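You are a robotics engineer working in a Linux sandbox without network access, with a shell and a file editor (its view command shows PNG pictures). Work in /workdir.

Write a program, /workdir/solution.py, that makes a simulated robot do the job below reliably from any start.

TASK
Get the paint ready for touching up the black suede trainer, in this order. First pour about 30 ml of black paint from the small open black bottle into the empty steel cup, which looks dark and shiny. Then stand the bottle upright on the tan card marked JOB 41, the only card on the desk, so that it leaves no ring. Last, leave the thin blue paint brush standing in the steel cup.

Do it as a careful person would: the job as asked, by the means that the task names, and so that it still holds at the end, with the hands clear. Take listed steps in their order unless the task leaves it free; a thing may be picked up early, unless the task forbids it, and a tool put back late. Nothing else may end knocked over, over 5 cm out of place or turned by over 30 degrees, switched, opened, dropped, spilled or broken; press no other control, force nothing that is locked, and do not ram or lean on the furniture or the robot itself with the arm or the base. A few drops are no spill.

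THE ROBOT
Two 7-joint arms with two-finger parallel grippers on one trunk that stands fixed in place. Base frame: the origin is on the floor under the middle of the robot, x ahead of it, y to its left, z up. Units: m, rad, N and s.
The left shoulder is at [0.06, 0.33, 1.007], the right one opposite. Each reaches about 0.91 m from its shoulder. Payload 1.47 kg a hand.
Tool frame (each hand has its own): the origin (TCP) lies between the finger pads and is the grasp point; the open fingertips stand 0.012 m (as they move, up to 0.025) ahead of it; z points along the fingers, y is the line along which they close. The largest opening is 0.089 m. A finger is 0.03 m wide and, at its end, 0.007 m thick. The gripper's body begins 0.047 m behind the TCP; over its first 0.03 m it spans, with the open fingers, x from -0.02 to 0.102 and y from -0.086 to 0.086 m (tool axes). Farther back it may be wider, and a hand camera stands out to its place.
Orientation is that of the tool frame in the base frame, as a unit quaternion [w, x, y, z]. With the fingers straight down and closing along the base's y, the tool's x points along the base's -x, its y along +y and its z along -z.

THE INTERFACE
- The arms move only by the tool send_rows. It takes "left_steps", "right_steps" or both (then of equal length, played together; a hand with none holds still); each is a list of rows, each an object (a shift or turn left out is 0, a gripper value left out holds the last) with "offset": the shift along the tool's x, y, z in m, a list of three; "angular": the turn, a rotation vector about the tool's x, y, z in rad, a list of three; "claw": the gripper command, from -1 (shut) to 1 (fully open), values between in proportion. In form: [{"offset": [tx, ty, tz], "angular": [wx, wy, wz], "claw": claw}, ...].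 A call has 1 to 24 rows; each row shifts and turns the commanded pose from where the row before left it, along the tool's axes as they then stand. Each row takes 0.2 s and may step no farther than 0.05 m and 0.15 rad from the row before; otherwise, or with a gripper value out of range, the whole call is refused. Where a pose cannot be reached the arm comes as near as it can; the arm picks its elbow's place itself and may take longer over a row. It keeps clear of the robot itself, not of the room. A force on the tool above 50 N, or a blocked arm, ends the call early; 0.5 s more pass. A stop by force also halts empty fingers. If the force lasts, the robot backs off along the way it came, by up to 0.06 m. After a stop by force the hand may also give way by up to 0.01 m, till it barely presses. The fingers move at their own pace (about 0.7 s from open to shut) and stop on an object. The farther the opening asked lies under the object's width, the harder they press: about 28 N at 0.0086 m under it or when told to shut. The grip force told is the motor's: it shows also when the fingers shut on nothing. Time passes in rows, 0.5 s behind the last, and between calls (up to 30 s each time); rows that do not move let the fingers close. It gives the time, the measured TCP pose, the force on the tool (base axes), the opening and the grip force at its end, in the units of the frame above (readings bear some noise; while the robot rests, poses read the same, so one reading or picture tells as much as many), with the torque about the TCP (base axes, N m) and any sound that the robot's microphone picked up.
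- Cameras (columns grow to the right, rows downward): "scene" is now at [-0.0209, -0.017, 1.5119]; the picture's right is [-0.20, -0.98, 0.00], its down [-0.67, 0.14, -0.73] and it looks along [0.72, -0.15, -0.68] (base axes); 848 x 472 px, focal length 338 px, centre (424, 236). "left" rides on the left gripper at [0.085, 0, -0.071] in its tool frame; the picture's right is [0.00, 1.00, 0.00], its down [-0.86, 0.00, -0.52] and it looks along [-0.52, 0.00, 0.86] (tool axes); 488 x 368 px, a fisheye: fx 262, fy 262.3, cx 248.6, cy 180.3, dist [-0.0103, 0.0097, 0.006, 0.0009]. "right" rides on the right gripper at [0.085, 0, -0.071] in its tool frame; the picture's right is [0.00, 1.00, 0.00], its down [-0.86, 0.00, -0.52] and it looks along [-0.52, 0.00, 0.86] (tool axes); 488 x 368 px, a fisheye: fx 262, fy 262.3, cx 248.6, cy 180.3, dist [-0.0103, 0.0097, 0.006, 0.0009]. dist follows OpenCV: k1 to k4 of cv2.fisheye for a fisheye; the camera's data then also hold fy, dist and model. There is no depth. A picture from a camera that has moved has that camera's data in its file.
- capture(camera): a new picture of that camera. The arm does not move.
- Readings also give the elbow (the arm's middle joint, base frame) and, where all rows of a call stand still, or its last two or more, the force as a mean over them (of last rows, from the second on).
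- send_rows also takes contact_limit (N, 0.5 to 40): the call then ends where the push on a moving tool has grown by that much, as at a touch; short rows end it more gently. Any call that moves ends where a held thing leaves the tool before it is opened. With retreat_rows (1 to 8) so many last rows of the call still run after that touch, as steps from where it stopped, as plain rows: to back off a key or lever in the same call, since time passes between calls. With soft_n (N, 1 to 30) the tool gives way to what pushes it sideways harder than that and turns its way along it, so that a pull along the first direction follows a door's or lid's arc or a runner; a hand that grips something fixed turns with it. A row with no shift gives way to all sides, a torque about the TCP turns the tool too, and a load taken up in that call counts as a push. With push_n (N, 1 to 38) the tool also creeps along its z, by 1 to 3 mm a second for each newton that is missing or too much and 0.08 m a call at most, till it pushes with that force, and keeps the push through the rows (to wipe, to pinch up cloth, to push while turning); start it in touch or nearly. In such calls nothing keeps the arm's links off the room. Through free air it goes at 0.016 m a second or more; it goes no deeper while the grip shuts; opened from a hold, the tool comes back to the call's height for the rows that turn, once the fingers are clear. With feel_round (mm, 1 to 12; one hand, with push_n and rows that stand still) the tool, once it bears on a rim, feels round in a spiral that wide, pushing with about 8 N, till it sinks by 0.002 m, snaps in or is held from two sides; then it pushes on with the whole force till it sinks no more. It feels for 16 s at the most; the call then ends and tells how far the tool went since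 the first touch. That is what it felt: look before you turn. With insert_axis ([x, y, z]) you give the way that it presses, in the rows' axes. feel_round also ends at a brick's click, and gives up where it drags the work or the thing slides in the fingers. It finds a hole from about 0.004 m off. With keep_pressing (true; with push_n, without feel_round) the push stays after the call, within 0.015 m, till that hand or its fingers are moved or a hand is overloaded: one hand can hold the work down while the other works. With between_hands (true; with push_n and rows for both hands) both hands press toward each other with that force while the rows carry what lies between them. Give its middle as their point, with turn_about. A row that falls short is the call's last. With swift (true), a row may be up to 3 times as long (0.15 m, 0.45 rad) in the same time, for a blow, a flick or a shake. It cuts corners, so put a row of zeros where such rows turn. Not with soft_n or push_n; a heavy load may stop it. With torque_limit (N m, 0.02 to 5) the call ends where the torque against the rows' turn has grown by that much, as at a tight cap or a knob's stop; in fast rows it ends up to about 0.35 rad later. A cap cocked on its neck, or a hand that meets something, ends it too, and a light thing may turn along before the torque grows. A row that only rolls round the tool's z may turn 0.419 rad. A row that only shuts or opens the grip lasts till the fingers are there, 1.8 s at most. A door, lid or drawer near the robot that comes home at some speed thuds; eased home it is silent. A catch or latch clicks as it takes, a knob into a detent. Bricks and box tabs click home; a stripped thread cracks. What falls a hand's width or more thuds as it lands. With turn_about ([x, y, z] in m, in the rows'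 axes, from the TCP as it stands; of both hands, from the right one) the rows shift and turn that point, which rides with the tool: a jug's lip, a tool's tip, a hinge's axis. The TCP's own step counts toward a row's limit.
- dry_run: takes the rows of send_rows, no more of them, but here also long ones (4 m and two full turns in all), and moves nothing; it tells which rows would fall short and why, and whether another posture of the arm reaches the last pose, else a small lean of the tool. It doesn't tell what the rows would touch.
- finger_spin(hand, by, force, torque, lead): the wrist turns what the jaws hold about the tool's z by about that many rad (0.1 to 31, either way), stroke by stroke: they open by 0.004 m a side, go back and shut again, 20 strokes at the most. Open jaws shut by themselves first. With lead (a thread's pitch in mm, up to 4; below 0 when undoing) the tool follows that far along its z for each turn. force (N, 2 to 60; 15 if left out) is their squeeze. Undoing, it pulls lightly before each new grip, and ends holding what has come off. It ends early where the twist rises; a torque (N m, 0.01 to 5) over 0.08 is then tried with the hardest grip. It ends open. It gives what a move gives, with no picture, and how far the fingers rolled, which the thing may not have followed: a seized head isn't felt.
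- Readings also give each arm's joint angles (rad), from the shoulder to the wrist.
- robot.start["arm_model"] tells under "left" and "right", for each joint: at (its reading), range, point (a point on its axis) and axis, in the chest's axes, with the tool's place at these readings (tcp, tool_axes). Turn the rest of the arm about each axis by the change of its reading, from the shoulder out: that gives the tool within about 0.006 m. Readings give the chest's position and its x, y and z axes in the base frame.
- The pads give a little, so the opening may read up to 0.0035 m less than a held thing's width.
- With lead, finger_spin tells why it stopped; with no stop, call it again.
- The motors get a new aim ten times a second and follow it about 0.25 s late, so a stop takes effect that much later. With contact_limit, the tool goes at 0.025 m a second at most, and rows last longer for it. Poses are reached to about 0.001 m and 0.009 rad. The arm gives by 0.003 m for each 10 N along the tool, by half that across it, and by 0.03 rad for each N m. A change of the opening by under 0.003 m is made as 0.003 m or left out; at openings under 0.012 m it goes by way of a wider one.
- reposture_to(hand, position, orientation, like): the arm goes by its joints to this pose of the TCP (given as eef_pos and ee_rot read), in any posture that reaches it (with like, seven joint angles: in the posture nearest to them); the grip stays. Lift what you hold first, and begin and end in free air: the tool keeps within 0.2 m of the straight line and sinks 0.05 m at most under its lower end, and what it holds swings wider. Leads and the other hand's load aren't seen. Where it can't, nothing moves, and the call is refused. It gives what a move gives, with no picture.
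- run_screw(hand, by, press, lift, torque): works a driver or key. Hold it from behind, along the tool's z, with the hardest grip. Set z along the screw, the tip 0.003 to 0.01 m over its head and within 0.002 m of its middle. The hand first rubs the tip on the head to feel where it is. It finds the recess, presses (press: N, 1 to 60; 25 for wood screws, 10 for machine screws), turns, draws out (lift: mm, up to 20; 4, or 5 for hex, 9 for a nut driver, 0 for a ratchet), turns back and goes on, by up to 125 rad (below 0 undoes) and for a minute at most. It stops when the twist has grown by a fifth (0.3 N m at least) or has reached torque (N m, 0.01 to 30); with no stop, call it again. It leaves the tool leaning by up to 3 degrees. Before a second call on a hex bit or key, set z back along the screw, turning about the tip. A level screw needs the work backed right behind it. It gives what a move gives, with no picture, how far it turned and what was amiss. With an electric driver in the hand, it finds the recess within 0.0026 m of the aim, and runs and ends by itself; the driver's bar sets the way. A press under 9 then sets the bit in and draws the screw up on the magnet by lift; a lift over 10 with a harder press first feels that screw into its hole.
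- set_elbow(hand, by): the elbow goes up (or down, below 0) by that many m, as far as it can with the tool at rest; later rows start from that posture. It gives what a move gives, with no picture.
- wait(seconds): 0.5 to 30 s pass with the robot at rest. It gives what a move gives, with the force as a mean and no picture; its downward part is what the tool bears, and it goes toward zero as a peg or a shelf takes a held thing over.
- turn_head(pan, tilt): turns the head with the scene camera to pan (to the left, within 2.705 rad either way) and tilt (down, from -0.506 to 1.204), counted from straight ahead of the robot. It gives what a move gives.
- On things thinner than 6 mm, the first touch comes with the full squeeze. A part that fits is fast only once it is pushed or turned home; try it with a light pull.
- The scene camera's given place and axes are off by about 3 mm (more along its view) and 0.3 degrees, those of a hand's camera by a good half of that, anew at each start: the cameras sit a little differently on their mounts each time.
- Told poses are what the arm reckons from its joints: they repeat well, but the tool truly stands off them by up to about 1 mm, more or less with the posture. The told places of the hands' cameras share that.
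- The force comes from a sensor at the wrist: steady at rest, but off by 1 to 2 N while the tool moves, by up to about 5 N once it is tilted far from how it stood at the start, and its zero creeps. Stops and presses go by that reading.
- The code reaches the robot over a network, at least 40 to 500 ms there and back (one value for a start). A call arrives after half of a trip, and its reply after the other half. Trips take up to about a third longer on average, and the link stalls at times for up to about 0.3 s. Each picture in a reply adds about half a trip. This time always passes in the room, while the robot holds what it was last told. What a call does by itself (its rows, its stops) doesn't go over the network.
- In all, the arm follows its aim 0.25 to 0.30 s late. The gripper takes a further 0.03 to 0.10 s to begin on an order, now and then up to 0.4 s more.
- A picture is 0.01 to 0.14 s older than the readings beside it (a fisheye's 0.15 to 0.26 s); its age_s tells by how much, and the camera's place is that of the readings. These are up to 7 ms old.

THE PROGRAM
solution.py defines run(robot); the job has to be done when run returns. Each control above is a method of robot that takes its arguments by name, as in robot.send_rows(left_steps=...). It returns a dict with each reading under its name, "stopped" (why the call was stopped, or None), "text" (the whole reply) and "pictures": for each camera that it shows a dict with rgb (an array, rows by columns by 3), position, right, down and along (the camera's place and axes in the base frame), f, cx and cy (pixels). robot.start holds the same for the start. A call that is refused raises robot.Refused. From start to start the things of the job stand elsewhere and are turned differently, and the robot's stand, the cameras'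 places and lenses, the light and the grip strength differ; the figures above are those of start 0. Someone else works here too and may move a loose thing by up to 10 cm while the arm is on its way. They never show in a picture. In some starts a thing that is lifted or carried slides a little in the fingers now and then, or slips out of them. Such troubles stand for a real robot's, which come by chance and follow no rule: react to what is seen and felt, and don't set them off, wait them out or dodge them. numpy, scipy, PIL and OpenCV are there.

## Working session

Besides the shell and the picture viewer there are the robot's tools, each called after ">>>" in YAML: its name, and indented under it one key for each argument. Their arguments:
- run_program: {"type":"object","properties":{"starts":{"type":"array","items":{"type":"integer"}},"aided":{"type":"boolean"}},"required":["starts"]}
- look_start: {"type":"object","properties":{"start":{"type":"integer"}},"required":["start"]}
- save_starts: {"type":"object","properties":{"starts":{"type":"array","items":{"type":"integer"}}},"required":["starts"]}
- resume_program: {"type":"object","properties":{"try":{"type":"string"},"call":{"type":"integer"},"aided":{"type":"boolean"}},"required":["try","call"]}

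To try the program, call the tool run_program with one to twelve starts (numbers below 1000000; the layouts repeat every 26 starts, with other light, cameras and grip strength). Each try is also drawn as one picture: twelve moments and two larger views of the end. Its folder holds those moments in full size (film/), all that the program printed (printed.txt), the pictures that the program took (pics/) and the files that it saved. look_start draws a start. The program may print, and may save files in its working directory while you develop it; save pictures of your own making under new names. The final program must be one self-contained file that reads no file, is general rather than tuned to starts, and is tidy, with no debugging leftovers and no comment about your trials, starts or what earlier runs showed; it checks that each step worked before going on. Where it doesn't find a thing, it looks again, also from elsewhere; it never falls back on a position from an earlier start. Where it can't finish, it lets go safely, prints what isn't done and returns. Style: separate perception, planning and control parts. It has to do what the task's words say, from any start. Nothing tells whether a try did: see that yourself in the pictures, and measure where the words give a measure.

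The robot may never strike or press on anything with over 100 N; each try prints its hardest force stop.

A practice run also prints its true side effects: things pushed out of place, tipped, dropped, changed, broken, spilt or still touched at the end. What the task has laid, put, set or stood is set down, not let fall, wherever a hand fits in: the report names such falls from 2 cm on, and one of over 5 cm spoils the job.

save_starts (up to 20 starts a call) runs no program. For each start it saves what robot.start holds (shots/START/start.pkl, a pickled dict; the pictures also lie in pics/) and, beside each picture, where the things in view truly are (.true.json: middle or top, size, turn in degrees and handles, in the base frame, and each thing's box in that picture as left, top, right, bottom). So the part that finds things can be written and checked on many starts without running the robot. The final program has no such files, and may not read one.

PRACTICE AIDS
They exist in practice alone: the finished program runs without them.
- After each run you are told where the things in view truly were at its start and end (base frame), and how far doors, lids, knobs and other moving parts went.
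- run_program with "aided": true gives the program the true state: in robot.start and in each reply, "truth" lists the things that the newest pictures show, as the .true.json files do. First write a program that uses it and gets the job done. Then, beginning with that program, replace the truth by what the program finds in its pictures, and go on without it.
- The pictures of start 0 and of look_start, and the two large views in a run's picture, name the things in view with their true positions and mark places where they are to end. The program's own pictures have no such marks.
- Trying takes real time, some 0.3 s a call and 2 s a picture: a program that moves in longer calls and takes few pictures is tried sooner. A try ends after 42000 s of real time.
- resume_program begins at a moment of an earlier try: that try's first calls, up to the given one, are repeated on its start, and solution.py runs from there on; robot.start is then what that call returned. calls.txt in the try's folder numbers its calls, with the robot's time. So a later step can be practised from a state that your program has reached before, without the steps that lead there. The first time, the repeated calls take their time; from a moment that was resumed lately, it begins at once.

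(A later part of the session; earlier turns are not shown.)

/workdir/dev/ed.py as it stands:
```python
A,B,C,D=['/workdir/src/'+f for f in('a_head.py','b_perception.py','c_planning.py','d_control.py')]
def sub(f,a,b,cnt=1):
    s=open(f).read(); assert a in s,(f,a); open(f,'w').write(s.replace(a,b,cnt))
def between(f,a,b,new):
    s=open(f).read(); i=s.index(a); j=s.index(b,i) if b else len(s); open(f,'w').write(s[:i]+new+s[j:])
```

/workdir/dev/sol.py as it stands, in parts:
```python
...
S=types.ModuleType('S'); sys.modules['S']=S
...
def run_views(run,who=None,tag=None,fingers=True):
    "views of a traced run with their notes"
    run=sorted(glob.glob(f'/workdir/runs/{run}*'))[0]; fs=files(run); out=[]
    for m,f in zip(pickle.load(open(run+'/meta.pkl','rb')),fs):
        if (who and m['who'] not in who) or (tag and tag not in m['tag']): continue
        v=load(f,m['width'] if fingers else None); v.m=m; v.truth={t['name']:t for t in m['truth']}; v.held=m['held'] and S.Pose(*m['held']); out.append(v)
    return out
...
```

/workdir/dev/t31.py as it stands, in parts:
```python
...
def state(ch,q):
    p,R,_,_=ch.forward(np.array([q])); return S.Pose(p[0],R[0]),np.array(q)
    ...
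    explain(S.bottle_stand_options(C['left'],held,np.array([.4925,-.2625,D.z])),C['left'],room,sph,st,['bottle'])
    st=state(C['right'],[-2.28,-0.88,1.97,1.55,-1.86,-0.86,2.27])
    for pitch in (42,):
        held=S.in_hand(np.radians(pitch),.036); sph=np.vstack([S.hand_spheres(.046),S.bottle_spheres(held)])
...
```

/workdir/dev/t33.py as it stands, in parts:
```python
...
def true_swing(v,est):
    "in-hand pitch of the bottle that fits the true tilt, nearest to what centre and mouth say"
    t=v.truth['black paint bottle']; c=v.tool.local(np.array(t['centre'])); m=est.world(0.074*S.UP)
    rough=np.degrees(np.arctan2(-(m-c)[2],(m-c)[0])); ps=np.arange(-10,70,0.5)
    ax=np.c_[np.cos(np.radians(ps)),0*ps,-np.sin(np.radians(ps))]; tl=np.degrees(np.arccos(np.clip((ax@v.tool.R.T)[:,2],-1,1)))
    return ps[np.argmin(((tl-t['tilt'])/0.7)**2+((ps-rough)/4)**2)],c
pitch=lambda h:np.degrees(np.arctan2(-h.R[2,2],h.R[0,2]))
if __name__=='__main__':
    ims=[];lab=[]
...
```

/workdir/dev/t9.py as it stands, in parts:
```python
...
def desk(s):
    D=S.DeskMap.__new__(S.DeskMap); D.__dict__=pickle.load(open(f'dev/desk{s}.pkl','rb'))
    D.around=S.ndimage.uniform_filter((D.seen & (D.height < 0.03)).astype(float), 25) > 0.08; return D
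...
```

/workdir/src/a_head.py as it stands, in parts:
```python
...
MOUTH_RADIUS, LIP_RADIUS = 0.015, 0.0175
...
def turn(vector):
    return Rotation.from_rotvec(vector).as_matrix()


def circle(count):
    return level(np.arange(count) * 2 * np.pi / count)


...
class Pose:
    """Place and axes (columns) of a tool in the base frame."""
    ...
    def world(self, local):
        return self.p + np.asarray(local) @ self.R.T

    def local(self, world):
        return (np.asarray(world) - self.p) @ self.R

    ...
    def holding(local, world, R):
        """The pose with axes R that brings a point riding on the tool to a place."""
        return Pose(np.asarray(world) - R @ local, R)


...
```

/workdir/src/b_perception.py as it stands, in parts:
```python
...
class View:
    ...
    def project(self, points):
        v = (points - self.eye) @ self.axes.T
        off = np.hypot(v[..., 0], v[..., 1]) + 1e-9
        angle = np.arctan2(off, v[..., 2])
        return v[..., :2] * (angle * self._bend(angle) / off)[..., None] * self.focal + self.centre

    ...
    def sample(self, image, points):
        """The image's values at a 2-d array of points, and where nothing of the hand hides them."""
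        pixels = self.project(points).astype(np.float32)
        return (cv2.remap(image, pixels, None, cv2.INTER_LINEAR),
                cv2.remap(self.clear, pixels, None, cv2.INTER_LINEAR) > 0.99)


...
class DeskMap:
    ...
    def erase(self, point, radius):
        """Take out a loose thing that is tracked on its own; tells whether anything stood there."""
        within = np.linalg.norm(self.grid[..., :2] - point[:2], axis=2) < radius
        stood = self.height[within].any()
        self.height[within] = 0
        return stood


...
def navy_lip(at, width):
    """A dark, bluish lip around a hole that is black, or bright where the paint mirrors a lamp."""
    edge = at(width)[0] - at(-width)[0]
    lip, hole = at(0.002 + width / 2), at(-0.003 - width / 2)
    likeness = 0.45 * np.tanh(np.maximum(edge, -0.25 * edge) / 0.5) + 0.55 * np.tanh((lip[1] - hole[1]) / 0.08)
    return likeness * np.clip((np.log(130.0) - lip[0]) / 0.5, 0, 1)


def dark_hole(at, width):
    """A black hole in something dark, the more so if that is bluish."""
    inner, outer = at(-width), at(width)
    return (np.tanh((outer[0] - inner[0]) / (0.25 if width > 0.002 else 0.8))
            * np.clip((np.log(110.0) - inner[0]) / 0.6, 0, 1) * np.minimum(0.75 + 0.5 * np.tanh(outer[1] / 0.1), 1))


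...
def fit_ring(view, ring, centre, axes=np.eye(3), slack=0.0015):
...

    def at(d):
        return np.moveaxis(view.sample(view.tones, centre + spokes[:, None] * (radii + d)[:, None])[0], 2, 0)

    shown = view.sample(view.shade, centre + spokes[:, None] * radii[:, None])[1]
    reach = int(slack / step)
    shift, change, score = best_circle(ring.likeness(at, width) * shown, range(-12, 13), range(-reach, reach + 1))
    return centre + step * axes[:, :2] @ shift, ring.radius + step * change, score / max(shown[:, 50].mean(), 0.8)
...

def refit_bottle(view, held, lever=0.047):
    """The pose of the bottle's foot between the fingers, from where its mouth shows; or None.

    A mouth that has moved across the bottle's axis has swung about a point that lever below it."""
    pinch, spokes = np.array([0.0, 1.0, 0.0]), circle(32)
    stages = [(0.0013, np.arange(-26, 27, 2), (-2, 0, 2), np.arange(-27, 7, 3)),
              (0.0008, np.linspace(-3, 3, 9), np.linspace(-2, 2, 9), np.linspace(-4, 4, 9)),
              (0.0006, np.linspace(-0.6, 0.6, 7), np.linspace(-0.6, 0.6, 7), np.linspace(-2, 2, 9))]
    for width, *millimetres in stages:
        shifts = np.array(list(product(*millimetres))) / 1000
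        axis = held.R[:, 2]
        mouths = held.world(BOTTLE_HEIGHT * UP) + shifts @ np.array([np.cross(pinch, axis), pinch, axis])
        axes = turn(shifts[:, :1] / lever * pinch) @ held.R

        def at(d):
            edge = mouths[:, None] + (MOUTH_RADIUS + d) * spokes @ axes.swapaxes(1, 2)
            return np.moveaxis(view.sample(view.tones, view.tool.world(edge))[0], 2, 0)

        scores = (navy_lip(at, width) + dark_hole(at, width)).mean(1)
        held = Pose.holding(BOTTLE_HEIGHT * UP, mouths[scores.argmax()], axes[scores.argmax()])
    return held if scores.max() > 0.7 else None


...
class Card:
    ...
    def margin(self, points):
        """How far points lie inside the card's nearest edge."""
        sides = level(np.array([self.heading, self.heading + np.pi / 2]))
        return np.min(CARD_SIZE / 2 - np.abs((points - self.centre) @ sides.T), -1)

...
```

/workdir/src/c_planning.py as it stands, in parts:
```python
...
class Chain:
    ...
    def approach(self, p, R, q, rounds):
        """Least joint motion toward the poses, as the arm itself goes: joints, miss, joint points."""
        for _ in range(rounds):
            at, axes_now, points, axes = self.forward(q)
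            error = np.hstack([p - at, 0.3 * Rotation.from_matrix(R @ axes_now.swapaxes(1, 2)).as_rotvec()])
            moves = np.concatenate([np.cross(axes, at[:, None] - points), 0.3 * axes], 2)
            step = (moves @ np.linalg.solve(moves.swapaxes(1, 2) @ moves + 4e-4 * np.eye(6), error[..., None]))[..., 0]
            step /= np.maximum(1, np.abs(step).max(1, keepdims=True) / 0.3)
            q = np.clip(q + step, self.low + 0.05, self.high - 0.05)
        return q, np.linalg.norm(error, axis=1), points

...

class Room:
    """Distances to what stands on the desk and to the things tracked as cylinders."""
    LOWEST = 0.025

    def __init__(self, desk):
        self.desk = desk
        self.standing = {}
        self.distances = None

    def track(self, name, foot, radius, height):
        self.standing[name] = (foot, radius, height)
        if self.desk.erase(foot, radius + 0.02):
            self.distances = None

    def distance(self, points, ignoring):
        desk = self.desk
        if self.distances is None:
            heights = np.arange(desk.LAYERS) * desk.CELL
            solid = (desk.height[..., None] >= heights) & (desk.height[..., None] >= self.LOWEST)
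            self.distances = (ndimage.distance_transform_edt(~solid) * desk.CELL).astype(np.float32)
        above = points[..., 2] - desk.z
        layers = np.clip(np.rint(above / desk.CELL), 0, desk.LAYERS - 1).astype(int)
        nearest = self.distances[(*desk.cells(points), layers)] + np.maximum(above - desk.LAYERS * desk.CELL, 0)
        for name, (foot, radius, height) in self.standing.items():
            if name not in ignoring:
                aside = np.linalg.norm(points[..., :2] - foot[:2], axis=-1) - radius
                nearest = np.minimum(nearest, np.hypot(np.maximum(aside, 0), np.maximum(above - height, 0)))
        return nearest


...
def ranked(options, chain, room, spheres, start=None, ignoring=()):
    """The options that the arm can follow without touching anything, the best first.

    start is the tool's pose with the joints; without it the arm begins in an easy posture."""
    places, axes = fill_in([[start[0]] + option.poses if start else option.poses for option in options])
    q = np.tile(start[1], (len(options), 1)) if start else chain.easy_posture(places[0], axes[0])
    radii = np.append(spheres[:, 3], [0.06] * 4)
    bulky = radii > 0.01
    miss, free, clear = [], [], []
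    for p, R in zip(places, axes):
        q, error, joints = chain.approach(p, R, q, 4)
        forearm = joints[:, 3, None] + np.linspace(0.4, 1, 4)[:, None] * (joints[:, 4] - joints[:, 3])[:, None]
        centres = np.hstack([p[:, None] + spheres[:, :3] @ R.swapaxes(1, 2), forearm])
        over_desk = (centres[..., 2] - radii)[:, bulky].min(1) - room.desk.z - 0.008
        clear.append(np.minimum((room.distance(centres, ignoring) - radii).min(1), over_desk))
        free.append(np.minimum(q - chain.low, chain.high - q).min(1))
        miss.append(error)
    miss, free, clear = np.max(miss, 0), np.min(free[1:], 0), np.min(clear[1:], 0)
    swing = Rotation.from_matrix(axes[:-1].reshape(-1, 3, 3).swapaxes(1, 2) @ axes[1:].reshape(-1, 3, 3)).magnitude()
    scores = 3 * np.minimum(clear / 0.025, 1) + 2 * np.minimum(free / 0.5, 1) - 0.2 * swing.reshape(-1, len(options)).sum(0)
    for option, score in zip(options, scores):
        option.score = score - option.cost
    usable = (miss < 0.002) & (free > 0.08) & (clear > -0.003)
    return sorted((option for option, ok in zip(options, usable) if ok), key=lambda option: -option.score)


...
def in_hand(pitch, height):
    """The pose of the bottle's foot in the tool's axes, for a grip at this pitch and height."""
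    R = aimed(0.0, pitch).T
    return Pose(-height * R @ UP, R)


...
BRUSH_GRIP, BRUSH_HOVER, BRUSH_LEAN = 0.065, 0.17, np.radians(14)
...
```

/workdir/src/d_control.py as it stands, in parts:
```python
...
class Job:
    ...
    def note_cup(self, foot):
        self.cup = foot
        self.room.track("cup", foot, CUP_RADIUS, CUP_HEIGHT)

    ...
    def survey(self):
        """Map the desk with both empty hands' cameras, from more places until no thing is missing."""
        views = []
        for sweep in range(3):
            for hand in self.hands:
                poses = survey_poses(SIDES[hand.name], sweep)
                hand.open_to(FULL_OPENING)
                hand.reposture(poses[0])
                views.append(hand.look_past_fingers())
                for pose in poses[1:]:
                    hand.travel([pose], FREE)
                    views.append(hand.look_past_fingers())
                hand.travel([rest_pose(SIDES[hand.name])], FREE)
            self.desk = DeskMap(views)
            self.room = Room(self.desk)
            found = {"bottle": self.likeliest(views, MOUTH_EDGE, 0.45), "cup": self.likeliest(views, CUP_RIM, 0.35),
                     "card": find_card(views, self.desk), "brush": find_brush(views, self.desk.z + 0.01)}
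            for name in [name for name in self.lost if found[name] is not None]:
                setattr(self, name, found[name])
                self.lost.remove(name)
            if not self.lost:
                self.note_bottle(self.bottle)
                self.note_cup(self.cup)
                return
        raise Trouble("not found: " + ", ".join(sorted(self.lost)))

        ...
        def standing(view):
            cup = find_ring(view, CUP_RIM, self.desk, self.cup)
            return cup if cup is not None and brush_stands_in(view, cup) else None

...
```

View /workdir/dev/m.png

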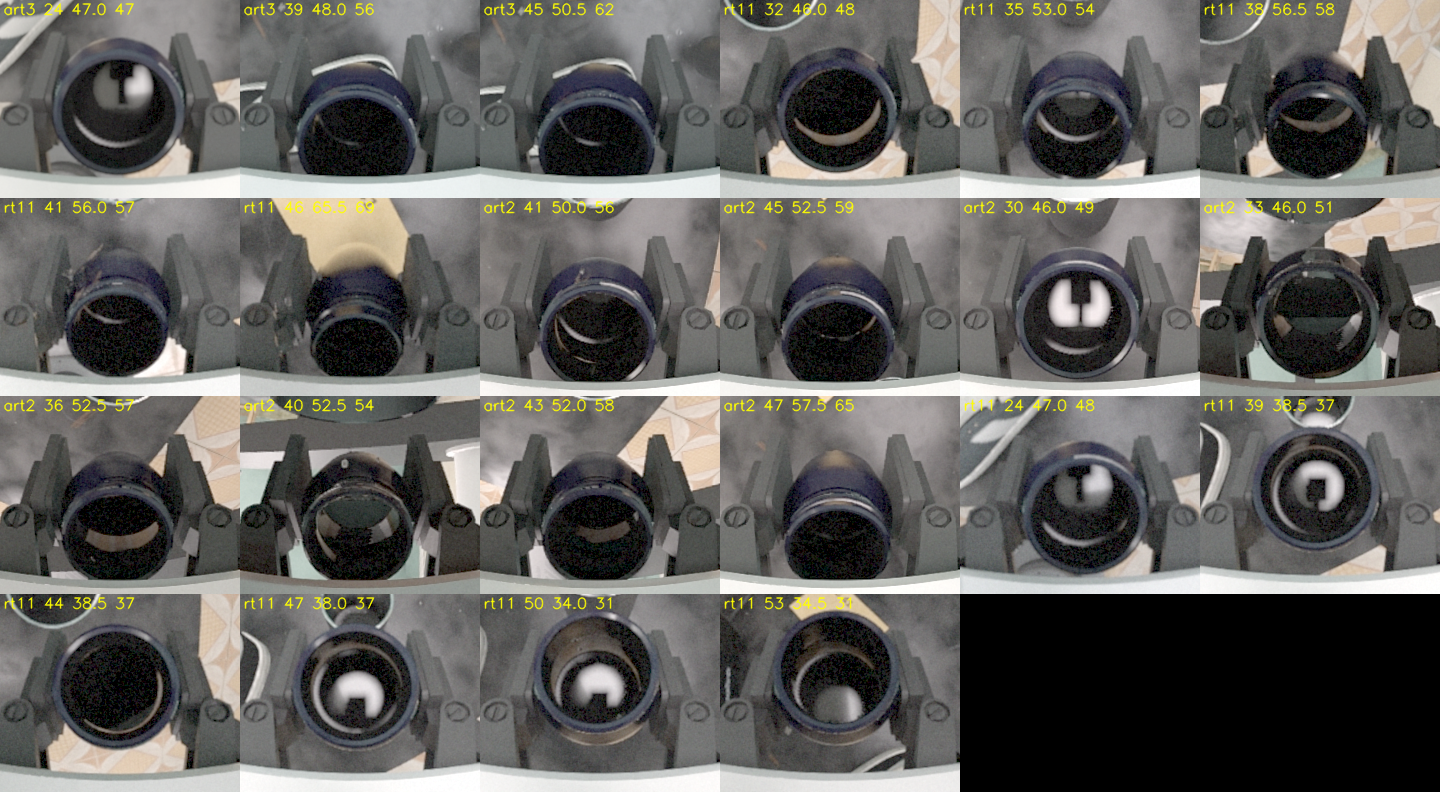

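```bash
cd /workdir && cp -r src dev/src_016 && grep -n "def erase" -A8 src/b_perception.py && python3 - <<'P'
import sys; sys.path.insert(0,'dev')
from ed import *
# in-hand fit: ignore the housing
sub(B,"def refit_bottle(view, held, lever=0.047):","def refit_bottle(view, held, lever=0.065):")
sub(B,"""        def at(d):
            edge = mouths[:, None] + (MOUTH_RADIUS + d) * spokes @ axes.swapaxes(1, 2)
            return np.moveaxis(view.sample(view.tones, view.tool.world(edge))[0], 2, 0)

        scores = (navy_lip(at, width) + dark_hole(at, width)).mean(1)
""","""        def edge(d):
            return view.tool.world(mouths[:, None] + (MOUTH_RADIUS + d) * spokes @ axes.swapaxes(1, 2))

        def at(d):
            return np.moveaxis(view.sample(view.tones, edge(d))[0], 2, 0)

        shown = view.sample(view.shade, edge(0.0))[1]
        likeness = navy_lip(at, width) + dark_hole(at, width)
        scores = (likeness * shown).sum(1) / np.maximum(shown.sum(1), 0.5 * len(spokes))
""")
P
cat > dev/t34.py <<'P'
from t33 import *
for run in sys.argv[1:]:
    held=None; out=[]; ref=None
    for v in run_views(run,fingers=False):
        if 'black paint bottle' not in v.truth: continue
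        if v.m['who']=='grip_bottle' or (v.m['who']=='pick_bottle' and v.m['width']<0.055):
            if v.m['width']<0.055:
                c=np.array(v.truth['black paint bottle']['centre'])-0.037*S.UP
                held=S.refit_bottle(v,S.Pose(v.tool.local(c),v.tool.R.T),np.inf); ref=held and v.tool.world(held.world(0.037*S.UP))-c-0.037*S.UP
                ref=held and ref@v.tool.R
            continue
        if v.held is None or held is None or v.m['who'] in('look_around_load','views_around_load'): continue
        e=S.refit_bottle(v,held)
        if e is None: out.append('None'); continue
        held=e; tp,c=true_swing(v,S.Pose(e.p-ref,e.R)); m=c+0.037*np.array([np.cos(np.radians(tp)),0,-np.sin(np.radians(tp))])
        d=(e.world(0.074*S.UP)-ref-m)*1000
        out.append(f"{v.m['n']}:{tp:.0f}{pitch(e)-tp:+.0f}({d[0]:.0f},{d[2]:.0f})")
    print(run,' '.join(out))
P
python3 dev/t34.py 016_start3 016_start11 016_start2 011_start2 011_start11 011_start0 011_start23
```

```text
198:    def erase(self, point, radius):
199-        """Take out a loose thing that is tracked on its own; tells whether anything stood there."""
200-        within = np.linalg.norm(self.grid[..., :2] - point[:2], axis=2) < radius
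201-        stood = self.height[within].any()
202-        self.height[within] = 0
203-        return stood
204-
205-
206-# ---- The cup's rim and the bottle's mouth ----
016_start3 24:47+0(1,1) 29:42-0(-1,-0) 30:42-0(-0,-0) 31:42-0(-1,0) 32:42-0(-1,0) 33:42-0(0,-0) 34:43-0(-2,1) 35:45+2(0,-1) 37:48+3(2,-1) 39:48+4(0,-1) 41:48+4(2,-1) 43:48+3(1,-2) 45:50+2(5,-3) 47:50+3(4,-4)
016_start11 24:46+2(1,-0) 29:42+0(-0,-0) 30:42+0(-1,0) 31:41+0(-0,1) 32:46+1(-0,-0) 33:46+1(0,-0) 34:53-1(4,-3) 35:53-1(1,-0) 36:53-1(4,-3) 37:56-0(-4,4) 38:56-3(4,-3) 39:56-2(2,-2) 40:56-3(8,-6) 41:56-2(3,-3) 43:66-2(-3,2) 45:66-2(-3,2) 46:66-2(-2,3)
016_start2 24:50-0(1,1) 29:42+0(-0,1) 30:45-1(1,-0) 31:45-1(1,0) 32:44-1(1,-0) 37:44+0(0,-0) 38:44+0(2,-1) 39:50-0(4,-0) 40:50-0(9,-7) 41:50+1(4,-2) 42:49+1(6,-5) 43:53-0(5,-3) 45:52+1(1,0) 46:52+2(-0,0)
011_start2 24:48-0(1,0) 28:42+0(0,0) 29:42+0(0,0) 30:46+1(1,0) 31:46+1(0,-0) 32:46+1(1,-1) 33:46+2(2,-3) 34:46-1(3,0) 35:46+2(2,-1) 36:52-1(8,-7) 37:52+0(2,-1) 38:52+0(2,0) 39:52-1(8,-7) 40:52-1(4,-2) 41:52+0(5,-4) 42:52+1(1,0) 43:52+0(7,-6) 44:52-0(9,-10) 45:53-1(5,-3) 46:52-0(5,-2) 47:58+0(0,-0) 48:58+0(0,-0) 49:58-0(1,-1)
011_start11 24:47+1(-0,0) 28:42-0(0,1) 29:42-0(-1,1) 30:42+0(-0,2) 31:42-0(0,1) 32:42+0(-0,2) 33:42+1(1,-1) 34:42+0(0,0) 35:42+0(-0,0) 36:42-0(-0,2) 37:38+3(1,-1) 38:38-0(1,1) 39:38+0(-0,1) 40:38+0(-0,3) 41:39+2(0,0) 42:36+2(-0,0) 43:36+2(-1,0) 44:38+0(0,3) 45:38+3(1,-1) 46:38+0(0,1) 47:38+1(-1,1) 48:38+1(-1,2) 49:34+3(0,-0) 50:34+1(1,1) 51:34+1(-0,1) 52:34+1(0,1) 53:34+1(0,2) 54:34+2(-0,-0)
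011_start0 24:47-0(1,-0) 28:42+0(0,0) 29:42+0(-0,1) 30:42-0(-0,-0) 31:42+0(-0,-0) 32:43-1(-1,1) 33:42-0(-1,0) 34:42-0(-0,-0) 35:42-0(0,0) 36:41+1(0,-0) 37:42+1(3,-1) 38:42+0(0,-1) 39:42-0(1,-0) 40:42+0(-1,1) 41:44-1(-2,2) 42:42-0(-0,-0) 43:42+0(-0,0) 44:44-2(-0,1) 45:44-1(-1,1) 46:42-1(-1,0)
011_start23 24:47-0(1,-1) 28:42-0(0,-0) 29:42-1(0,-0) 30:42+0(0,0) 31:42+0(-1,0) 32:42+0(0,1) 33:42+1(3,-4) 34:42-0(1,0) 35:42+0(1,0) 36:42-0(1,-0) 37:42+1(0,-0) 38:40+2(0,-1) 39:40+2(0,-1) 40:42+0(1,1) 41:42+1(3,-3) 42:42-0(1,-0) 43:42-0(1,0) 44:42-1(1,1) 45:42+2(4,-4) 46:40+2(0,-1) 47:42-0(0,-0) 48:40+2(1,0) 49:40+2(-0,-0) 50:40+2(-0,0)
```

```bash
cd /workdir && cat > dev/t35.py <<'P'
from t33 import *
import itertools
np.seterr(all='ignore')
RUNS='016_start3 016_start11 016_start2 011_start2 011_start11 011_start0 011_start23 010_start2'.split()
DATA={r:[v for v in run_views(r,fingers=False) if 'black paint bottle' in v.truth] for r in RUNS}
def make(row,like):
    def refit(view, held, lever=0.065):
        pinch, spokes = np.array([0.0, 1.0, 0.0]), S.circle(32)
        stages = [(0.0013, np.arange(-26, 27, 2), (-2, 0, 2), np.arange(-27, 7, 3)),
                  (0.0008, np.linspace(-3, 3, 9), np.linspace(-2, 2, 9), np.linspace(-4, 4, 9)),
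                  (0.0006, np.linspace(-0.6, 0.6, 7), np.linspace(-0.6, 0.6, 7), np.linspace(-2, 2, 9))]
        for width, *mm in stages:
            shifts = np.array(list(itertools.product(*mm))) / 1000
            axis = held.R[:, 2]
            mouths = held.world(0.074 * S.UP) + shifts @ np.array([np.cross(pinch, axis), pinch, axis])
            axes = S.turn(shifts[:, :1] / lever * pinch) @ held.R
            edge=lambda d:view.tool.world(mouths[:, None] + (0.015 + d) * spokes @ axes.swapaxes(1, 2))
            memo={}
            def at(d):
                if d not in memo: memo[d]=np.moveaxis(view.sample(view.tones, edge(d))[0], 2, 0)
                return memo[d]
            shown=view.project(edge(0.0))[...,1]<view.centre[1]+row*view.focal[1]
            scores=(like(at,width)*shown).sum(1)/np.maximum(shown.sum(1),16)
            held = S.Pose.holding(0.074 * S.UP, mouths[scores.argmax()], axes[scores.argmax()])
        refit.score=scores.max(); return held
    return refit
def evaluate(refit,verbose=False):
    E=[];Sc=[]
    for run in RUNS:
        held=None; out=[]
        for v in DATA[run]:
            if v.m['who']=='grip_bottle' or (v.m['who']=='pick_bottle' and v.m['width']<0.055):
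                if v.m['width']<0.055:
                    c=np.array(v.truth['black paint bottle']['centre'])-0.037*S.UP
                    held=refit(v,S.Pose(v.tool.local(c),v.tool.R.T),np.inf); ref=(v.tool.world(held.world(0.037*S.UP))-c-0.037*S.UP)@v.tool.R
                continue
            if v.held is None or held is None or v.m['who'] in('look_around_load','views_around_load'): continue
            held=e=refit(v,held); tp,c=true_swing(v,S.Pose(e.p-ref,e.R)); m=c+0.037*np.array([np.cos(np.radians(tp)),0,-np.sin(np.radians(tp))])
            d=(e.world(0.074*S.UP)-ref-m)*1000; E.append(np.hypot(d[0],d[2])); Sc.append(refit.score)
            out.append(f"{v.m['n']}:{pitch(e)-tp:+.0f}({d[0]:.0f},{d[2]:.0f})")
        if verbose: print(run,' '.join(out))
    E=np.array(E); return f"n{len(E)} rms {np.sqrt((E**2).mean()):.2f} p90 {np.percentile(E,90):.1f} max {E.max():.1f} >4:{(E>4).sum()} score min {min(Sc):.2f} p5 {np.percentile(Sc,5):.2f}"
base=lambda at,w:S.navy_lip(at,w)+S.dark_hole(at,w)
def sharp(k): return lambda at,w:base(at,w)+k*np.tanh((at(w)[1]-at(-w)[1])/0.12)
def ridge(k): return lambda at,w:base(at,w)+k*np.tanh((at(0.00125)[0]-at(-0.00125)[0])/0.5)-k*np.tanh(np.maximum(at(-0.00125)[0]-at(-0.003)[0],0)/0.3)
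if __name__=='__main__':
    from multiprocessing import Pool
    V={'base':base,'sharp1':sharp(1),'ridge1':ridge(1),'both':lambda at,w:sharp(1)(at,w)+ridge(1)(at,w)-base(at,w)}
    def job(a): return a,evaluate(make(a[0],V[a[1]]))
    with Pool(4) as p:
        for a,r in p.imap(job,list(itertools.product((0.55,0.61,9),V))): print(a,r,flush=True)
P
nproc; time python3 dev/t35.py
```

```text
Shell command timed out.
Tool interaction exceeded 880.0 seconds.
```

```bash

```

```text
(no output)
```

```bash
cd /workdir && pkill -f t35.py; nproc; python3 - <<'P'
s=open('dev/t35.py').read()
i=s.index("    from multiprocessing"); 
s=s[:i]+"""    V={'base':base,'sharp1':sharp(1),'ridge1':ridge(1),'both':lambda at,w:sharp(1)(at,w)+ridge(1)(at,w)-base(at,w)}
    for a in itertools.product(map(float,sys.argv[1:]),V): print(a,evaluate(make(a[0],V[a[1]])),flush=True)
"""
open('dev/t35.py','w').write(s)
P
time timeout 400 python3 dev/t35.py 0.55 0.61
```

```text
2
(0.55, 'base') n177 rms 3.76 p90 5.9 max 13.6 >4:34 score min 0.68 p5 0.90
(0.55, 'sharp1') n177 rms 2.42 p90 2.9 max 18.4 >4:5 score min 0.94 p5 1.18
(0.55, 'ridge1') n177 rms 8.27 p90 9.8 max 32.7 >4:37 score min 0.89 p5 1.30
(0.55, 'both') n177 rms 2.22 p90 2.9 max 12.4 >4:9 score min 1.15 p5 1.45
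(0.61, 'base') n177 rms 3.76 p90 7.2 max 15.2 >4:39 score min 0.75 p5 0.84
(0.61, 'sharp1') n177 rms 2.47 p90 3.0 max 18.4 >4:8 score min 0.78 p5 1.09
(0.61, 'ridge1') n177 rms 8.48 p90 8.0 max 32.9 >4:38 score min 0.98 p5 1.26
(0.61, 'both') n177 rms 2.66 p90 3.1 max 16.3 >4:9 score min 1.15 p5 1.36
real	0m59.709s
user	0m57.419s
sys	0m2.124s
```

```bash
cd /workdir && cat > dev/t36.py <<'P'
from t35 import *
print(evaluate(make(0.55,sharp(1)),True))
def v2(a,b,c): return lambda at,w:a*S.navy_lip(at,w)+b*S.dark_hole(at,w)+c*np.tanh((at(w)[1]-at(-w)[1])/0.12)
def v3(k,s): return lambda at,w:base(at,w)+k*np.tanh((at(0.0012)[1]-at(-0.0012)[1])/s)
for n,f in dict(a=v2(0,1,1),b=v2(1,1,2),c=v2(1,0.5,1),d=v2(1,2,2),e=v3(1,0.12),f=v3(1.5,0.25),g=v3(2,0.3)).items(): print(n,evaluate(make(0.55,f)),flush=True)
P
time timeout 400 python3 dev/t36.py
```

```text
016_start3 24:+0(1,1) 29:-0(-1,-0) 30:-0(-1,0) 31:-0(-1,-0) 32:-0(-1,-1) 33:-0(0,-0) 34:+0(-2,0) 35:+3(-1,-1) 37:+3(1,-1) 39:+4(-1,-1) 41:+4(0,-1) 43:+4(-1,-1) 45:+4(-1,0) 47:+4(-0,-1)
016_start11 24:+2(-0,0) 29:+0(-1,-0) 30:+0(-1,0) 31:+0(0,0) 32:+1(-1,0) 33:+1(0,-0) 34:+0(-1,1) 35:-0(1,-1) 36:-0(1,-1) 37:-2(-2,1) 38:-0(-5,6) 39:-1(-1,0) 40:-2(1,-1) 41:-2(-0,-0) 43:-3(-2,0) 45:-3(-1,-0) 46:-4(2,-1)
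016_start2 24:-0(2,-0) 29:+0(0,0) 30:-0(2,-2) 31:-0(-0,0) 32:-0(-0,0) 37:+1(-0,0) 38:+0(2,-1) 39:+2(0,1) 40:+1(-0,1) 41:+1(1,0) 42:+2(2,-2) 43:+1(1,1) 45:+1(0,0) 46:+2(0,-0)
011_start2 24:+0(1,-0) 28:+0(0,0) 29:-0(0,0) 30:+1(1,1) 31:+1(1,-0) 32:+1(1,-0) 33:+0(3,-2) 34:-0(1,1) 35:+1(1,-0) 36:+1(3,-2) 37:+2(-0,-1) 38:+2(1,-1) 39:+1(3,-2) 40:+1(1,-2) 41:+1(2,-1) 42:+1(1,-0) 43:+1(3,-2) 44:+0(6,-7) 45:+0(2,-1) 46:+1(2,-0) 47:+1(0,-0) 48:+1(1,-1) 49:+0(2,-1)
011_start11 24:+0(0,0) 28:-0(0,1) 29:-0(-0,1) 30:+0(0,1) 31:+0(1,0) 32:+1(1,0) 33:-0(1,1) 34:+0(0,-0) 35:+1(-0,-0) 36:-0(0,1) 37:+1(1,2) 38:+0(1,0) 39:+0(-1,1) 40:+0(-0,2) 41:+0(3,0) 42:+2(-0,-0) 43:+0(-0,1) 44:+0(0,2) 45:+1(2,0) 46:+0(0,-0) 47:+1(0,0) 48:+1(-1,1) 49:+1(1,0) 50:+1(1,-0) 51:+1(0,-0) 52:+0(0,1) 53:+0(0,1) 54:+1(-0,-1)
011_start0 24:+0(1,-1) 28:+0(-0,0) 29:+0(-1,1) 30:-0(-0,-0) 31:+0(-0,-0) 32:-1(-1,1) 33:-0(-0,-0) 34:-0(-1,0) 35:-0(-0,1) 36:+1(-0,0) 37:+0(2,0) 38:+0(-0,-1) 39:-0(0,0) 40:+1(-2,1) 41:-1(-1,1) 42:+0(0,-1) 43:+0(-0,1) 44:-1(-1,1) 45:-1(-1,1) 46:-0(-1,0)
011_start23 24:+1(-1,-1) 28:-0(0,-0) 29:-0(1,-1) 30:+0(0,0) 31:+0(-1,0) 32:+0(0,1) 33:+1(1,-1) 34:-0(1,0) 35:+0(0,0) 36:+0(2,-0) 37:-1(2,-0) 38:+2(0,-1) 39:+2(0,-1) 40:-0(1,1) 41:+1(3,-3) 42:-0(1,-0) 43:-0(0,0) 44:-1(1,1) 45:+2(2,-2) 46:+2(0,-1) 47:-0(0,-0) 48:+2(1,-0) 49:+2(0,-0) 50:+2(-1,-0)
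010_start2 24:+3(-0,-0) 28:+2(1,1) 29:+1(2,1) 30:+2(2,2) 31:+1(1,2) 32:+2(2,1) 33:+2(2,1) 34:+1(1,3) 35:+1(2,2) 36:+2(1,2) 37:+1(1,2) 38:+8(-1,-2) 39:+8(-1,-2) 40:+0(2,2) 41:+0(2,2) 42:-0(2,2) 43:-0(1,2) 44:-0(1,2) 45:-0(1,2) 46:+0(-11,15) 47:-0(-2,6) 48:-0(2,1) 49:-0(1,3) 50:+0(2,1) 51:-0(2,1) 52:-1(3,0) 53:-1(2,1) 54:-1(2,1) 55:-1(3,1) 56:-1(2,2) 57:-1(3,1) 58:-1(2,2) 59:-1(3,1) 60:-2(3,1) 61:-1(3,1) 62:-1(3,2) 63:-1(3,0)
n177 rms 2.42 p90 2.9 max 18.4 >4:5 score min 0.94 p5 1.18
a n177 rms 1.77 p90 2.8 max 4.2 >4:1 score min 0.49 p5 0.79
b n177 rms 2.90 p90 3.2 max 18.4 >4:11 score min 1.10 p5 1.59
c n177 rms 2.95 p90 3.1 max 18.4 >4:11 score min 0.75 p5 1.02
d n177 rms 1.75 p90 2.8 max 4.2 >4:2 score min 1.41 p5 1.99
e n177 rms 2.44 p90 3.0 max 18.9 >4:6 score min 1.11 p5 1.25
f n177 rms 2.31 p90 2.8 max 18.4 >4:4 score min 1.08 p5 1.24
g n177 rms 2.41 p90 2.9 max 18.4 >4:6 score min 1.09 p5 1.32
real	0m56.043s
user	0m55.089s
sys	0m1.148s
```

```bash
cd /workdir && cat > dev/t36.py <<'P'
from t35 import *
def v2(a,b,c): return lambda at,w:a*S.navy_lip(at,w)+b*S.dark_hole(at,w)+c*np.tanh((at(w)[1]-at(-w)[1])/0.12)
for n,f in dict(a=v2(0,1,1),d=v2(.5,1,1)).items():
    r=make(0.55,f); neg=[];pos=[]
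    for run in RUNS[:7]+['016_start6']:
        vs=run_views(run,fingers=False)
        for v in vs[::2]:
            if v.m['who'] in('survey','pick_brush','stand_brush') or (v.m['who']=='pick_bottle' and v.tool.p[2]>0.8): r(v,S.in_hand(np.radians(42),0.036),np.inf); neg.append(r.score)
        for v in vs:
            if v.m['who'] in('grip_bottle','pick_bottle') and v.tool.p[2]<0.76: r(v,S.in_hand(np.radians(44),0.036),np.inf); pos.append(r.score)
    print(n,'neg',np.sort(neg)[-6:],len(neg),'pos',np.sort(pos)[:8],len(pos))
P
time timeout 400 python3 dev/t36.py
```

```text
a neg [0.4076 0.4128 0.4232 0.4415 0.4471 0.4509] 138 pos [1.4312 1.4667 1.4785 1.5179 1.5187 1.5269 1.5278 1.5315] 30
d neg [0.5864 0.5867 0.5983 0.6267 0.6332 0.6404] 138 pos [1.8027 1.8486 1.8557 1.8604 1.8932 1.9107 1.9119 1.9242] 30
real	0m31.110s
user	0m28.924s
sys	0m2.327s
```

```bash
cd /workdir && python3 - <<'P'
import sys; sys.path.insert(0,'dev')
from ed import *
sub(B,"likeness = navy_lip(at, width) + dark_hole(at, width)","likeness = dark_hole(at, width) + np.tanh((at(width)[1] - at(-width)[1]) / 0.12)")
sub(B,"scores.max() > 0.7 else None","scores.max() > 0.65 else None")
between(B,"\n    def erase(self, point, radius):","\n\n# ---- The cup's rim","")
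# room
between(C,"class Room:","    def distance(self, points",'''class Room:
    """Distances to what stands on the desk and to the things tracked as cylinders."""
    LOWEST = 0.03

    def __init__(self, desk):
        self.desk = desk
        self.standing = {}
        self.distances = None

    def _flatten(self, cells):
        if self.desk.height[cells].any():
            self.desk.height[cells], self.distances = 0, None

    def track(self, name, foot, radius, height):
        """Take a loose thing out of the map and follow it as a cylinder."""
        self.standing[name] = (foot, radius, height)
        self._flatten(np.linalg.norm(self.desk.grid[..., :2] - foot[:2], axis=2) < radius + 0.02)

    def bare(self, card, brush):
        """Nothing stands where the card and the brush's handle lie open to view."""
        self._flatten(card.margin(self.desk.grid) > -0.012)
        self._flatten(np.linalg.norm(self.desk.grid[..., :2] - brush.at(BRUSH_GRIP)[:2], axis=2) < 0.025)

''')
sub(C,'''        """Least joint motion toward the poses, as the arm itself goes: joints, miss, joint points."""''','''        """Least joint motion toward the poses, as the arm itself goes: joints, miss, joint points.

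        Where a joint nears its end, the others take over."""''')
sub(C,'''            step = (moves @ np.linalg.solve(moves.swapaxes(1, 2) @ moves + 4e-4 * np.eye(6), error[..., None]))[..., 0]
            step /= np.maximum(1, np.abs(step).max(1, keepdims=True) / 0.3)
''','''            for _ in range(2):
                step = (moves @ np.linalg.solve(moves.swapaxes(1, 2) @ moves + 4e-4 * np.eye(6), error[..., None]))[..., 0]
                step /= np.maximum(1, np.abs(step).max(1, keepdims=True) / 0.3)
                moves[np.where(step > 0, self.high - q, q - self.low) < 0.15] = 0
''')
sub(C,"usable = (miss < 0.002) & (free > 0.08) & (clear > -0.003)","usable = (miss < 0.002) & (free > 0.06) & (clear > -0.003)")
sub(D,'''                self.note_cup(self.cup)
                return''','''                self.note_cup(self.cup)
                self.room.bare(self.card, self.brush)
                return''')
P
sed -n '/def _outline/,/class Ring/p' src/b_perception.py; grep -n "erase" -r src dev/*.py | head
python3 - <<'P'
s=open('/workdir/dev/t31.py').read()
s=s.replace("    st=state(C['right']","    room._flatten(S.Card(np.array([.784,-.17,.7]),.26).margin(D.grid)>-0.012)\n    st=state(C['right']").replace("for pitch in (42,)","for pitch in (52,)")
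open('/workdir/dev/t31.py','w').write(s)
P
timeout 200 python3 dev/t31.py
```

```text
    def _outline(self):
        """The top is the convex stretch around the connected cells seen at the desk's height."""
        labels, _ = ndimage.label(ndimage.binary_opening(self.seen & (self.height < 0.012), iterations=2))
        sizes = np.bincount(labels.ravel())
        sizes[0] = 0
        hull = cv2.convexHull(np.argwhere(labels == sizes.argmax())[:, ::-1].astype(np.int32))
        return cv2.fillConvexPoly(np.zeros(self.seen.shape, np.uint8), hull, 1) > 0


# ---- The cup's rim and the bottle's mouth ----

@dataclass(frozen=True)
class Ring:
dev/fake.py:7:    for n in ['black paint bottle','steel cup']: D.erase(np.array(T0[n]['centre']),0.04)
dev/solution_011.py:335:    def erase(self, point, radius):
dev/solution_011.py:693:        if self.desk.erase(foot, radius + 0.02):
[-3.0543 -2.0246 -3.0543  0.4077 -3.0543 -1.6581 -3.0543] [3.0543 2.0595 3.0543 3.1591 3.0543 3.1067 3.0543]
[0.5357 0.32   0.9014] 46.795220918528834 -60.88519483805856
0 h -124 miss 0.1454 free 0.15 step/joint (23, 0) clear -0.014 step/sphere (38, 2) of 40 96 [ 2.91 -1.74 -1.78  1.47 -1.15  0.8  -0.94]
1 h -117 miss 0.1067 free 0.10 step/joint (24, 0) clear -0.007 step/sphere (38, 2) of 40 96 [ 2.96 -1.74 -1.76  1.44 -1.21  0.77 -0.84]
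2 h -110 miss 0.1065 free 0.10 step/joint (24, 0) clear -0.003 step/sphere (38, 2) of 40 96 [ 2.95 -1.74 -1.81  1.54 -1.27  0.66 -0.7 ]
3 h -103 miss 0.0940 free 0.05 step/joint (35, 1) clear 0.007 step/sphere (38, 5) of 40 96 [ 2.96 -1.73 -1.81  1.52 -1.37  0.62 -0.52]
4 h -96 miss 0.1695 free 0.05 step/joint (37, 1) clear 0.011 step/sphere (38, 5) of 40 96 [ 2.92 -1.97 -1.6   1.6  -1.76  0.8  -0.31]
5 h -89 miss 0.1639 free 0.05 step/joint (37, 1) clear 0.017 step/sphere (38, 5) of 40 96 [ 2.96 -1.97 -1.58  1.58 -1.88  0.81 -0.13]
6 h -82 miss 0.0806 free 0.05 step/joint (35, 1) clear 0.019 step/sphere (38, 32) of 40 96 [ 2.94 -1.97 -1.36  1.65 -2.2   1.03 -0.09]
7 h -75 miss 0.0815 free 0.05 step/joint (36, 1) clear 0.019 step/sphere (37, 32) of 40 96 [ 2.93 -1.97 -1.38  1.69 -2.31  1.04  0.08]
8 h -68 miss 0.1574 free 0.05 step/joint (36, 1) clear 0.015 step/sphere (37, 32) of 40 96 [ 2.92 -1.97 -1.41  1.73 -2.41  1.06  0.25]
9 h -61 miss 0.1588 free 0.05 step/joint (36, 1) clear 0.019 step/sphere (37, 32) of 40 96 [ 2.91 -1.97 -1.63  1.76 -2.39  0.91  0.64]
10 h -54 miss 0.0585 free 0.05 step/joint (19, 0) clear 0.021 step/sphere (37, 32) of 40 96 [ 3.   -1.97 -1.39  1.72 -2.63  1.14  0.56]
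11 h -47 miss 0.1665 free 0.05 step/joint (18, 0) clear 0.026 step/sphere (38, 32) of 40 96 [ 3.   -1.97 -1.59  1.76 -2.55  1.11  0.94]
12 h -40 miss 0.2171 free 0.07 step/joint (17, 0) clear 0.033 step/sphere (38, 32) of 40 96 [ 2.98 -1.71 -1.7   1.85  0.68 -1.09 -1.87]
13 h -33 miss 0.2288 free 0.13 step/joint (16, 0) clear 0.041 step/sphere (38, 32) of 40 96 [ 2.93 -1.72 -1.7   1.94  0.57 -1.09 -1.8 ]
14 h -26 miss 0.2635 free 0.05 step/joint (36, 1) clear 0.046 step/sphere (38, 32) of 40 96 [ 2.91 -1.97 -1.57  1.93  0.6  -1.31 -1.86]
15 h -19 miss 0.2630 free 0.05 step/joint (15, 0) clear 0.054 step/sphere (38, 32) of 40 96 [ 3.   -1.81 -1.66  2.06  0.4  -1.52 -1.62]
16 h -12 miss 0.2634 free 0.05 step/joint (36, 1) clear 0.058 step/sphere (38, 32) of 40 96 [ 2.97 -1.97 -1.47  1.99  0.28 -1.53 -1.84]
17 h -5 miss 0.2841 free 0.05 step/joint (14, 0) clear 0.062 step/sphere (35, 28) of 40 96 [ 3.   -1.77 -1.67  2.    0.4  -1.52 -1.47]
18 h 2 miss 0.2716 free 0.05 step/joint (35, 1) clear 0.062 step/sphere (35, 28) of 40 96 [ 2.91 -1.97 -1.55  2.05  0.26 -1.51 -1.64]
19 h 9 miss 0.2621 free 0.05 step/joint (13, 0) clear 0.066 step/sphere (35, 28) of 40 96 [ 3.   -1.97 -1.53  1.93  0.37 -1.51 -1.47]
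20 h 16 miss 0.2826 free 0.05 step/joint (37, 1) clear 0.070 step/sphere (35, 28) of 40 96 [ 2.98 -1.97 -1.55  1.95  0.4  -1.52 -1.37]
0 h -58 miss 0.3306 free 0.08 step/joint (3, 6) clear 0.026 step/sphere (21, 2) of 23 96 [-2.66 -1.29  2.9   0.82 -0.51  1.    1.71]
1 h -51 miss 0.2931 free 0.11 step/joint (20, 2) clear 0.032 step/sphere (21, 43) of 23 96 [-2.66 -1.19  2.92  1.01 -0.59  0.85  1.67]
2 h -44 miss 0.2156 free 0.05 step/joint (4, 6) clear 0.029 step/sphere (21, 43) of 23 96 [-2.14 -1.19  2.03  1.38 -1.67 -0.36  3.  ]
3 h -37 miss 0.1802 free 0.13 step/joint (4, 6) clear 0.033 step/sphere (21, 43) of 23 96 [-2.2  -1.21  2.05  1.35 -1.66 -0.36  2.93]
4 h -30 miss 0.1382 free 0.07 step/joint (5, 6) clear 0.028 step/sphere (21, 11) of 23 96 [-2.25 -1.32  1.98  1.23 -1.69 -0.5   2.98]
5 h -23 miss 0.0913 free 0.05 step/joint (6, 6) clear 0.025 step/sphere (21, 11) of 23 96 [-2.31 -1.41  1.91  1.13 -1.67 -0.6   3.  ]
6 h -16 miss 0.0641 free 0.05 step/joint (7, 6) clear 0.016 step/sphere (21, 2) of 23 96 [-2.38 -1.44  1.91  1.03 -1.71 -0.64  3.  ]
7 h -9 miss 0.0337 free 0.09 step/joint (8, 6) clear 0.012 step/sphere (21, 2) of 23 96 [-2.45 -1.54  1.76  0.93 -1.57 -0.75  2.97]
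8 h -2 miss 0.0211 free 0.15 step/joint (9, 6) clear 0.007 step/sphere (21, 2) of 23 96 [-2.54 -1.55  1.76  0.8  -1.57 -0.78  2.91]
9 h 5 miss 0.0102 free 0.10 step/joint (11, 6) clear 0.000 step/sphere (21, 2) of 23 96 [-2.69 -1.54  1.89  0.56 -1.71 -0.78  2.9 ]
10 h 12 miss 0.0089 free 0.11 step/joint (11, 3) clear -0.004 step/sphere (21, 2) of 23 96 [-2.68 -1.5   1.96  0.68 -1.58 -0.79  2.58]
11 h 19 miss 0.0102 free 0.12 step/joint (11, 3) clear 0.000 step/sphere (21, 2) of 23 96 [-2.78 -1.53  1.99  0.56 -1.56 -0.83  2.47]
12 h 26 miss 0.0140 free 0.13 step/joint (10, 3) clear 0.005 step/sphere (21, 2) of 23 96 [-2.83 -1.52  2.06  0.54 -1.53 -0.86  2.28]
13 h 33 miss 0.0199 free 0.09 step/joint (10, 3) clear 0.010 step/sphere (21, 2) of 23 96 [-2.89 -1.53  2.15  0.5  -1.54 -0.89  2.13]
14 h 40 miss 0.0280 free 0.11 step/joint (9, 3) clear 0.015 step/sphere (21, 2) of 23 96 [-2.91 -1.53  2.17  0.52 -1.48 -0.94  1.96]
15 h 47 miss 0.0381 free 0.15 step/joint (8, 3) clear 0.024 step/sphere (21, 5) of 23 96 [-2.91 -1.53  2.14  0.56 -1.39 -1.    1.8 ]
16 h 54 miss 0.0492 free 0.10 step/joint (8, 3) clear 0.027 step/sphere (21, 5) of 23 96 [-2.91 -1.62  1.83  0.5  -1.09 -1.13  1.75]
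17 h 61 miss 0.0616 free 0.11 step/joint (7, 3) clear 0.032 step/sphere (21, 5) of 23 96 [-2.92 -1.6   1.92  0.52 -1.15 -1.16  1.61]
18 h 68 miss 0.0748 free 0.06 step/joint (7, 3) clear 0.034 step/sphere (21, 32) of 23 96 [-2.94 -1.62  1.85  0.47 -1.09 -1.21  1.55]
19 h 75 miss 0.0891 free 0.13 step/joint (6, 3) clear 0.030 step/sphere (21, 32) of 23 96 [-2.91 -1.61  1.86  0.54 -1.08 -1.27  1.41]
20 h 82 miss 0.1032 free 0.12 step/joint (6, 0) clear 0.033 step/sphere (21, 32) of 23 96 [-2.93 -1.59  1.97  0.53 -1.2  -1.28  1.3 ]
```

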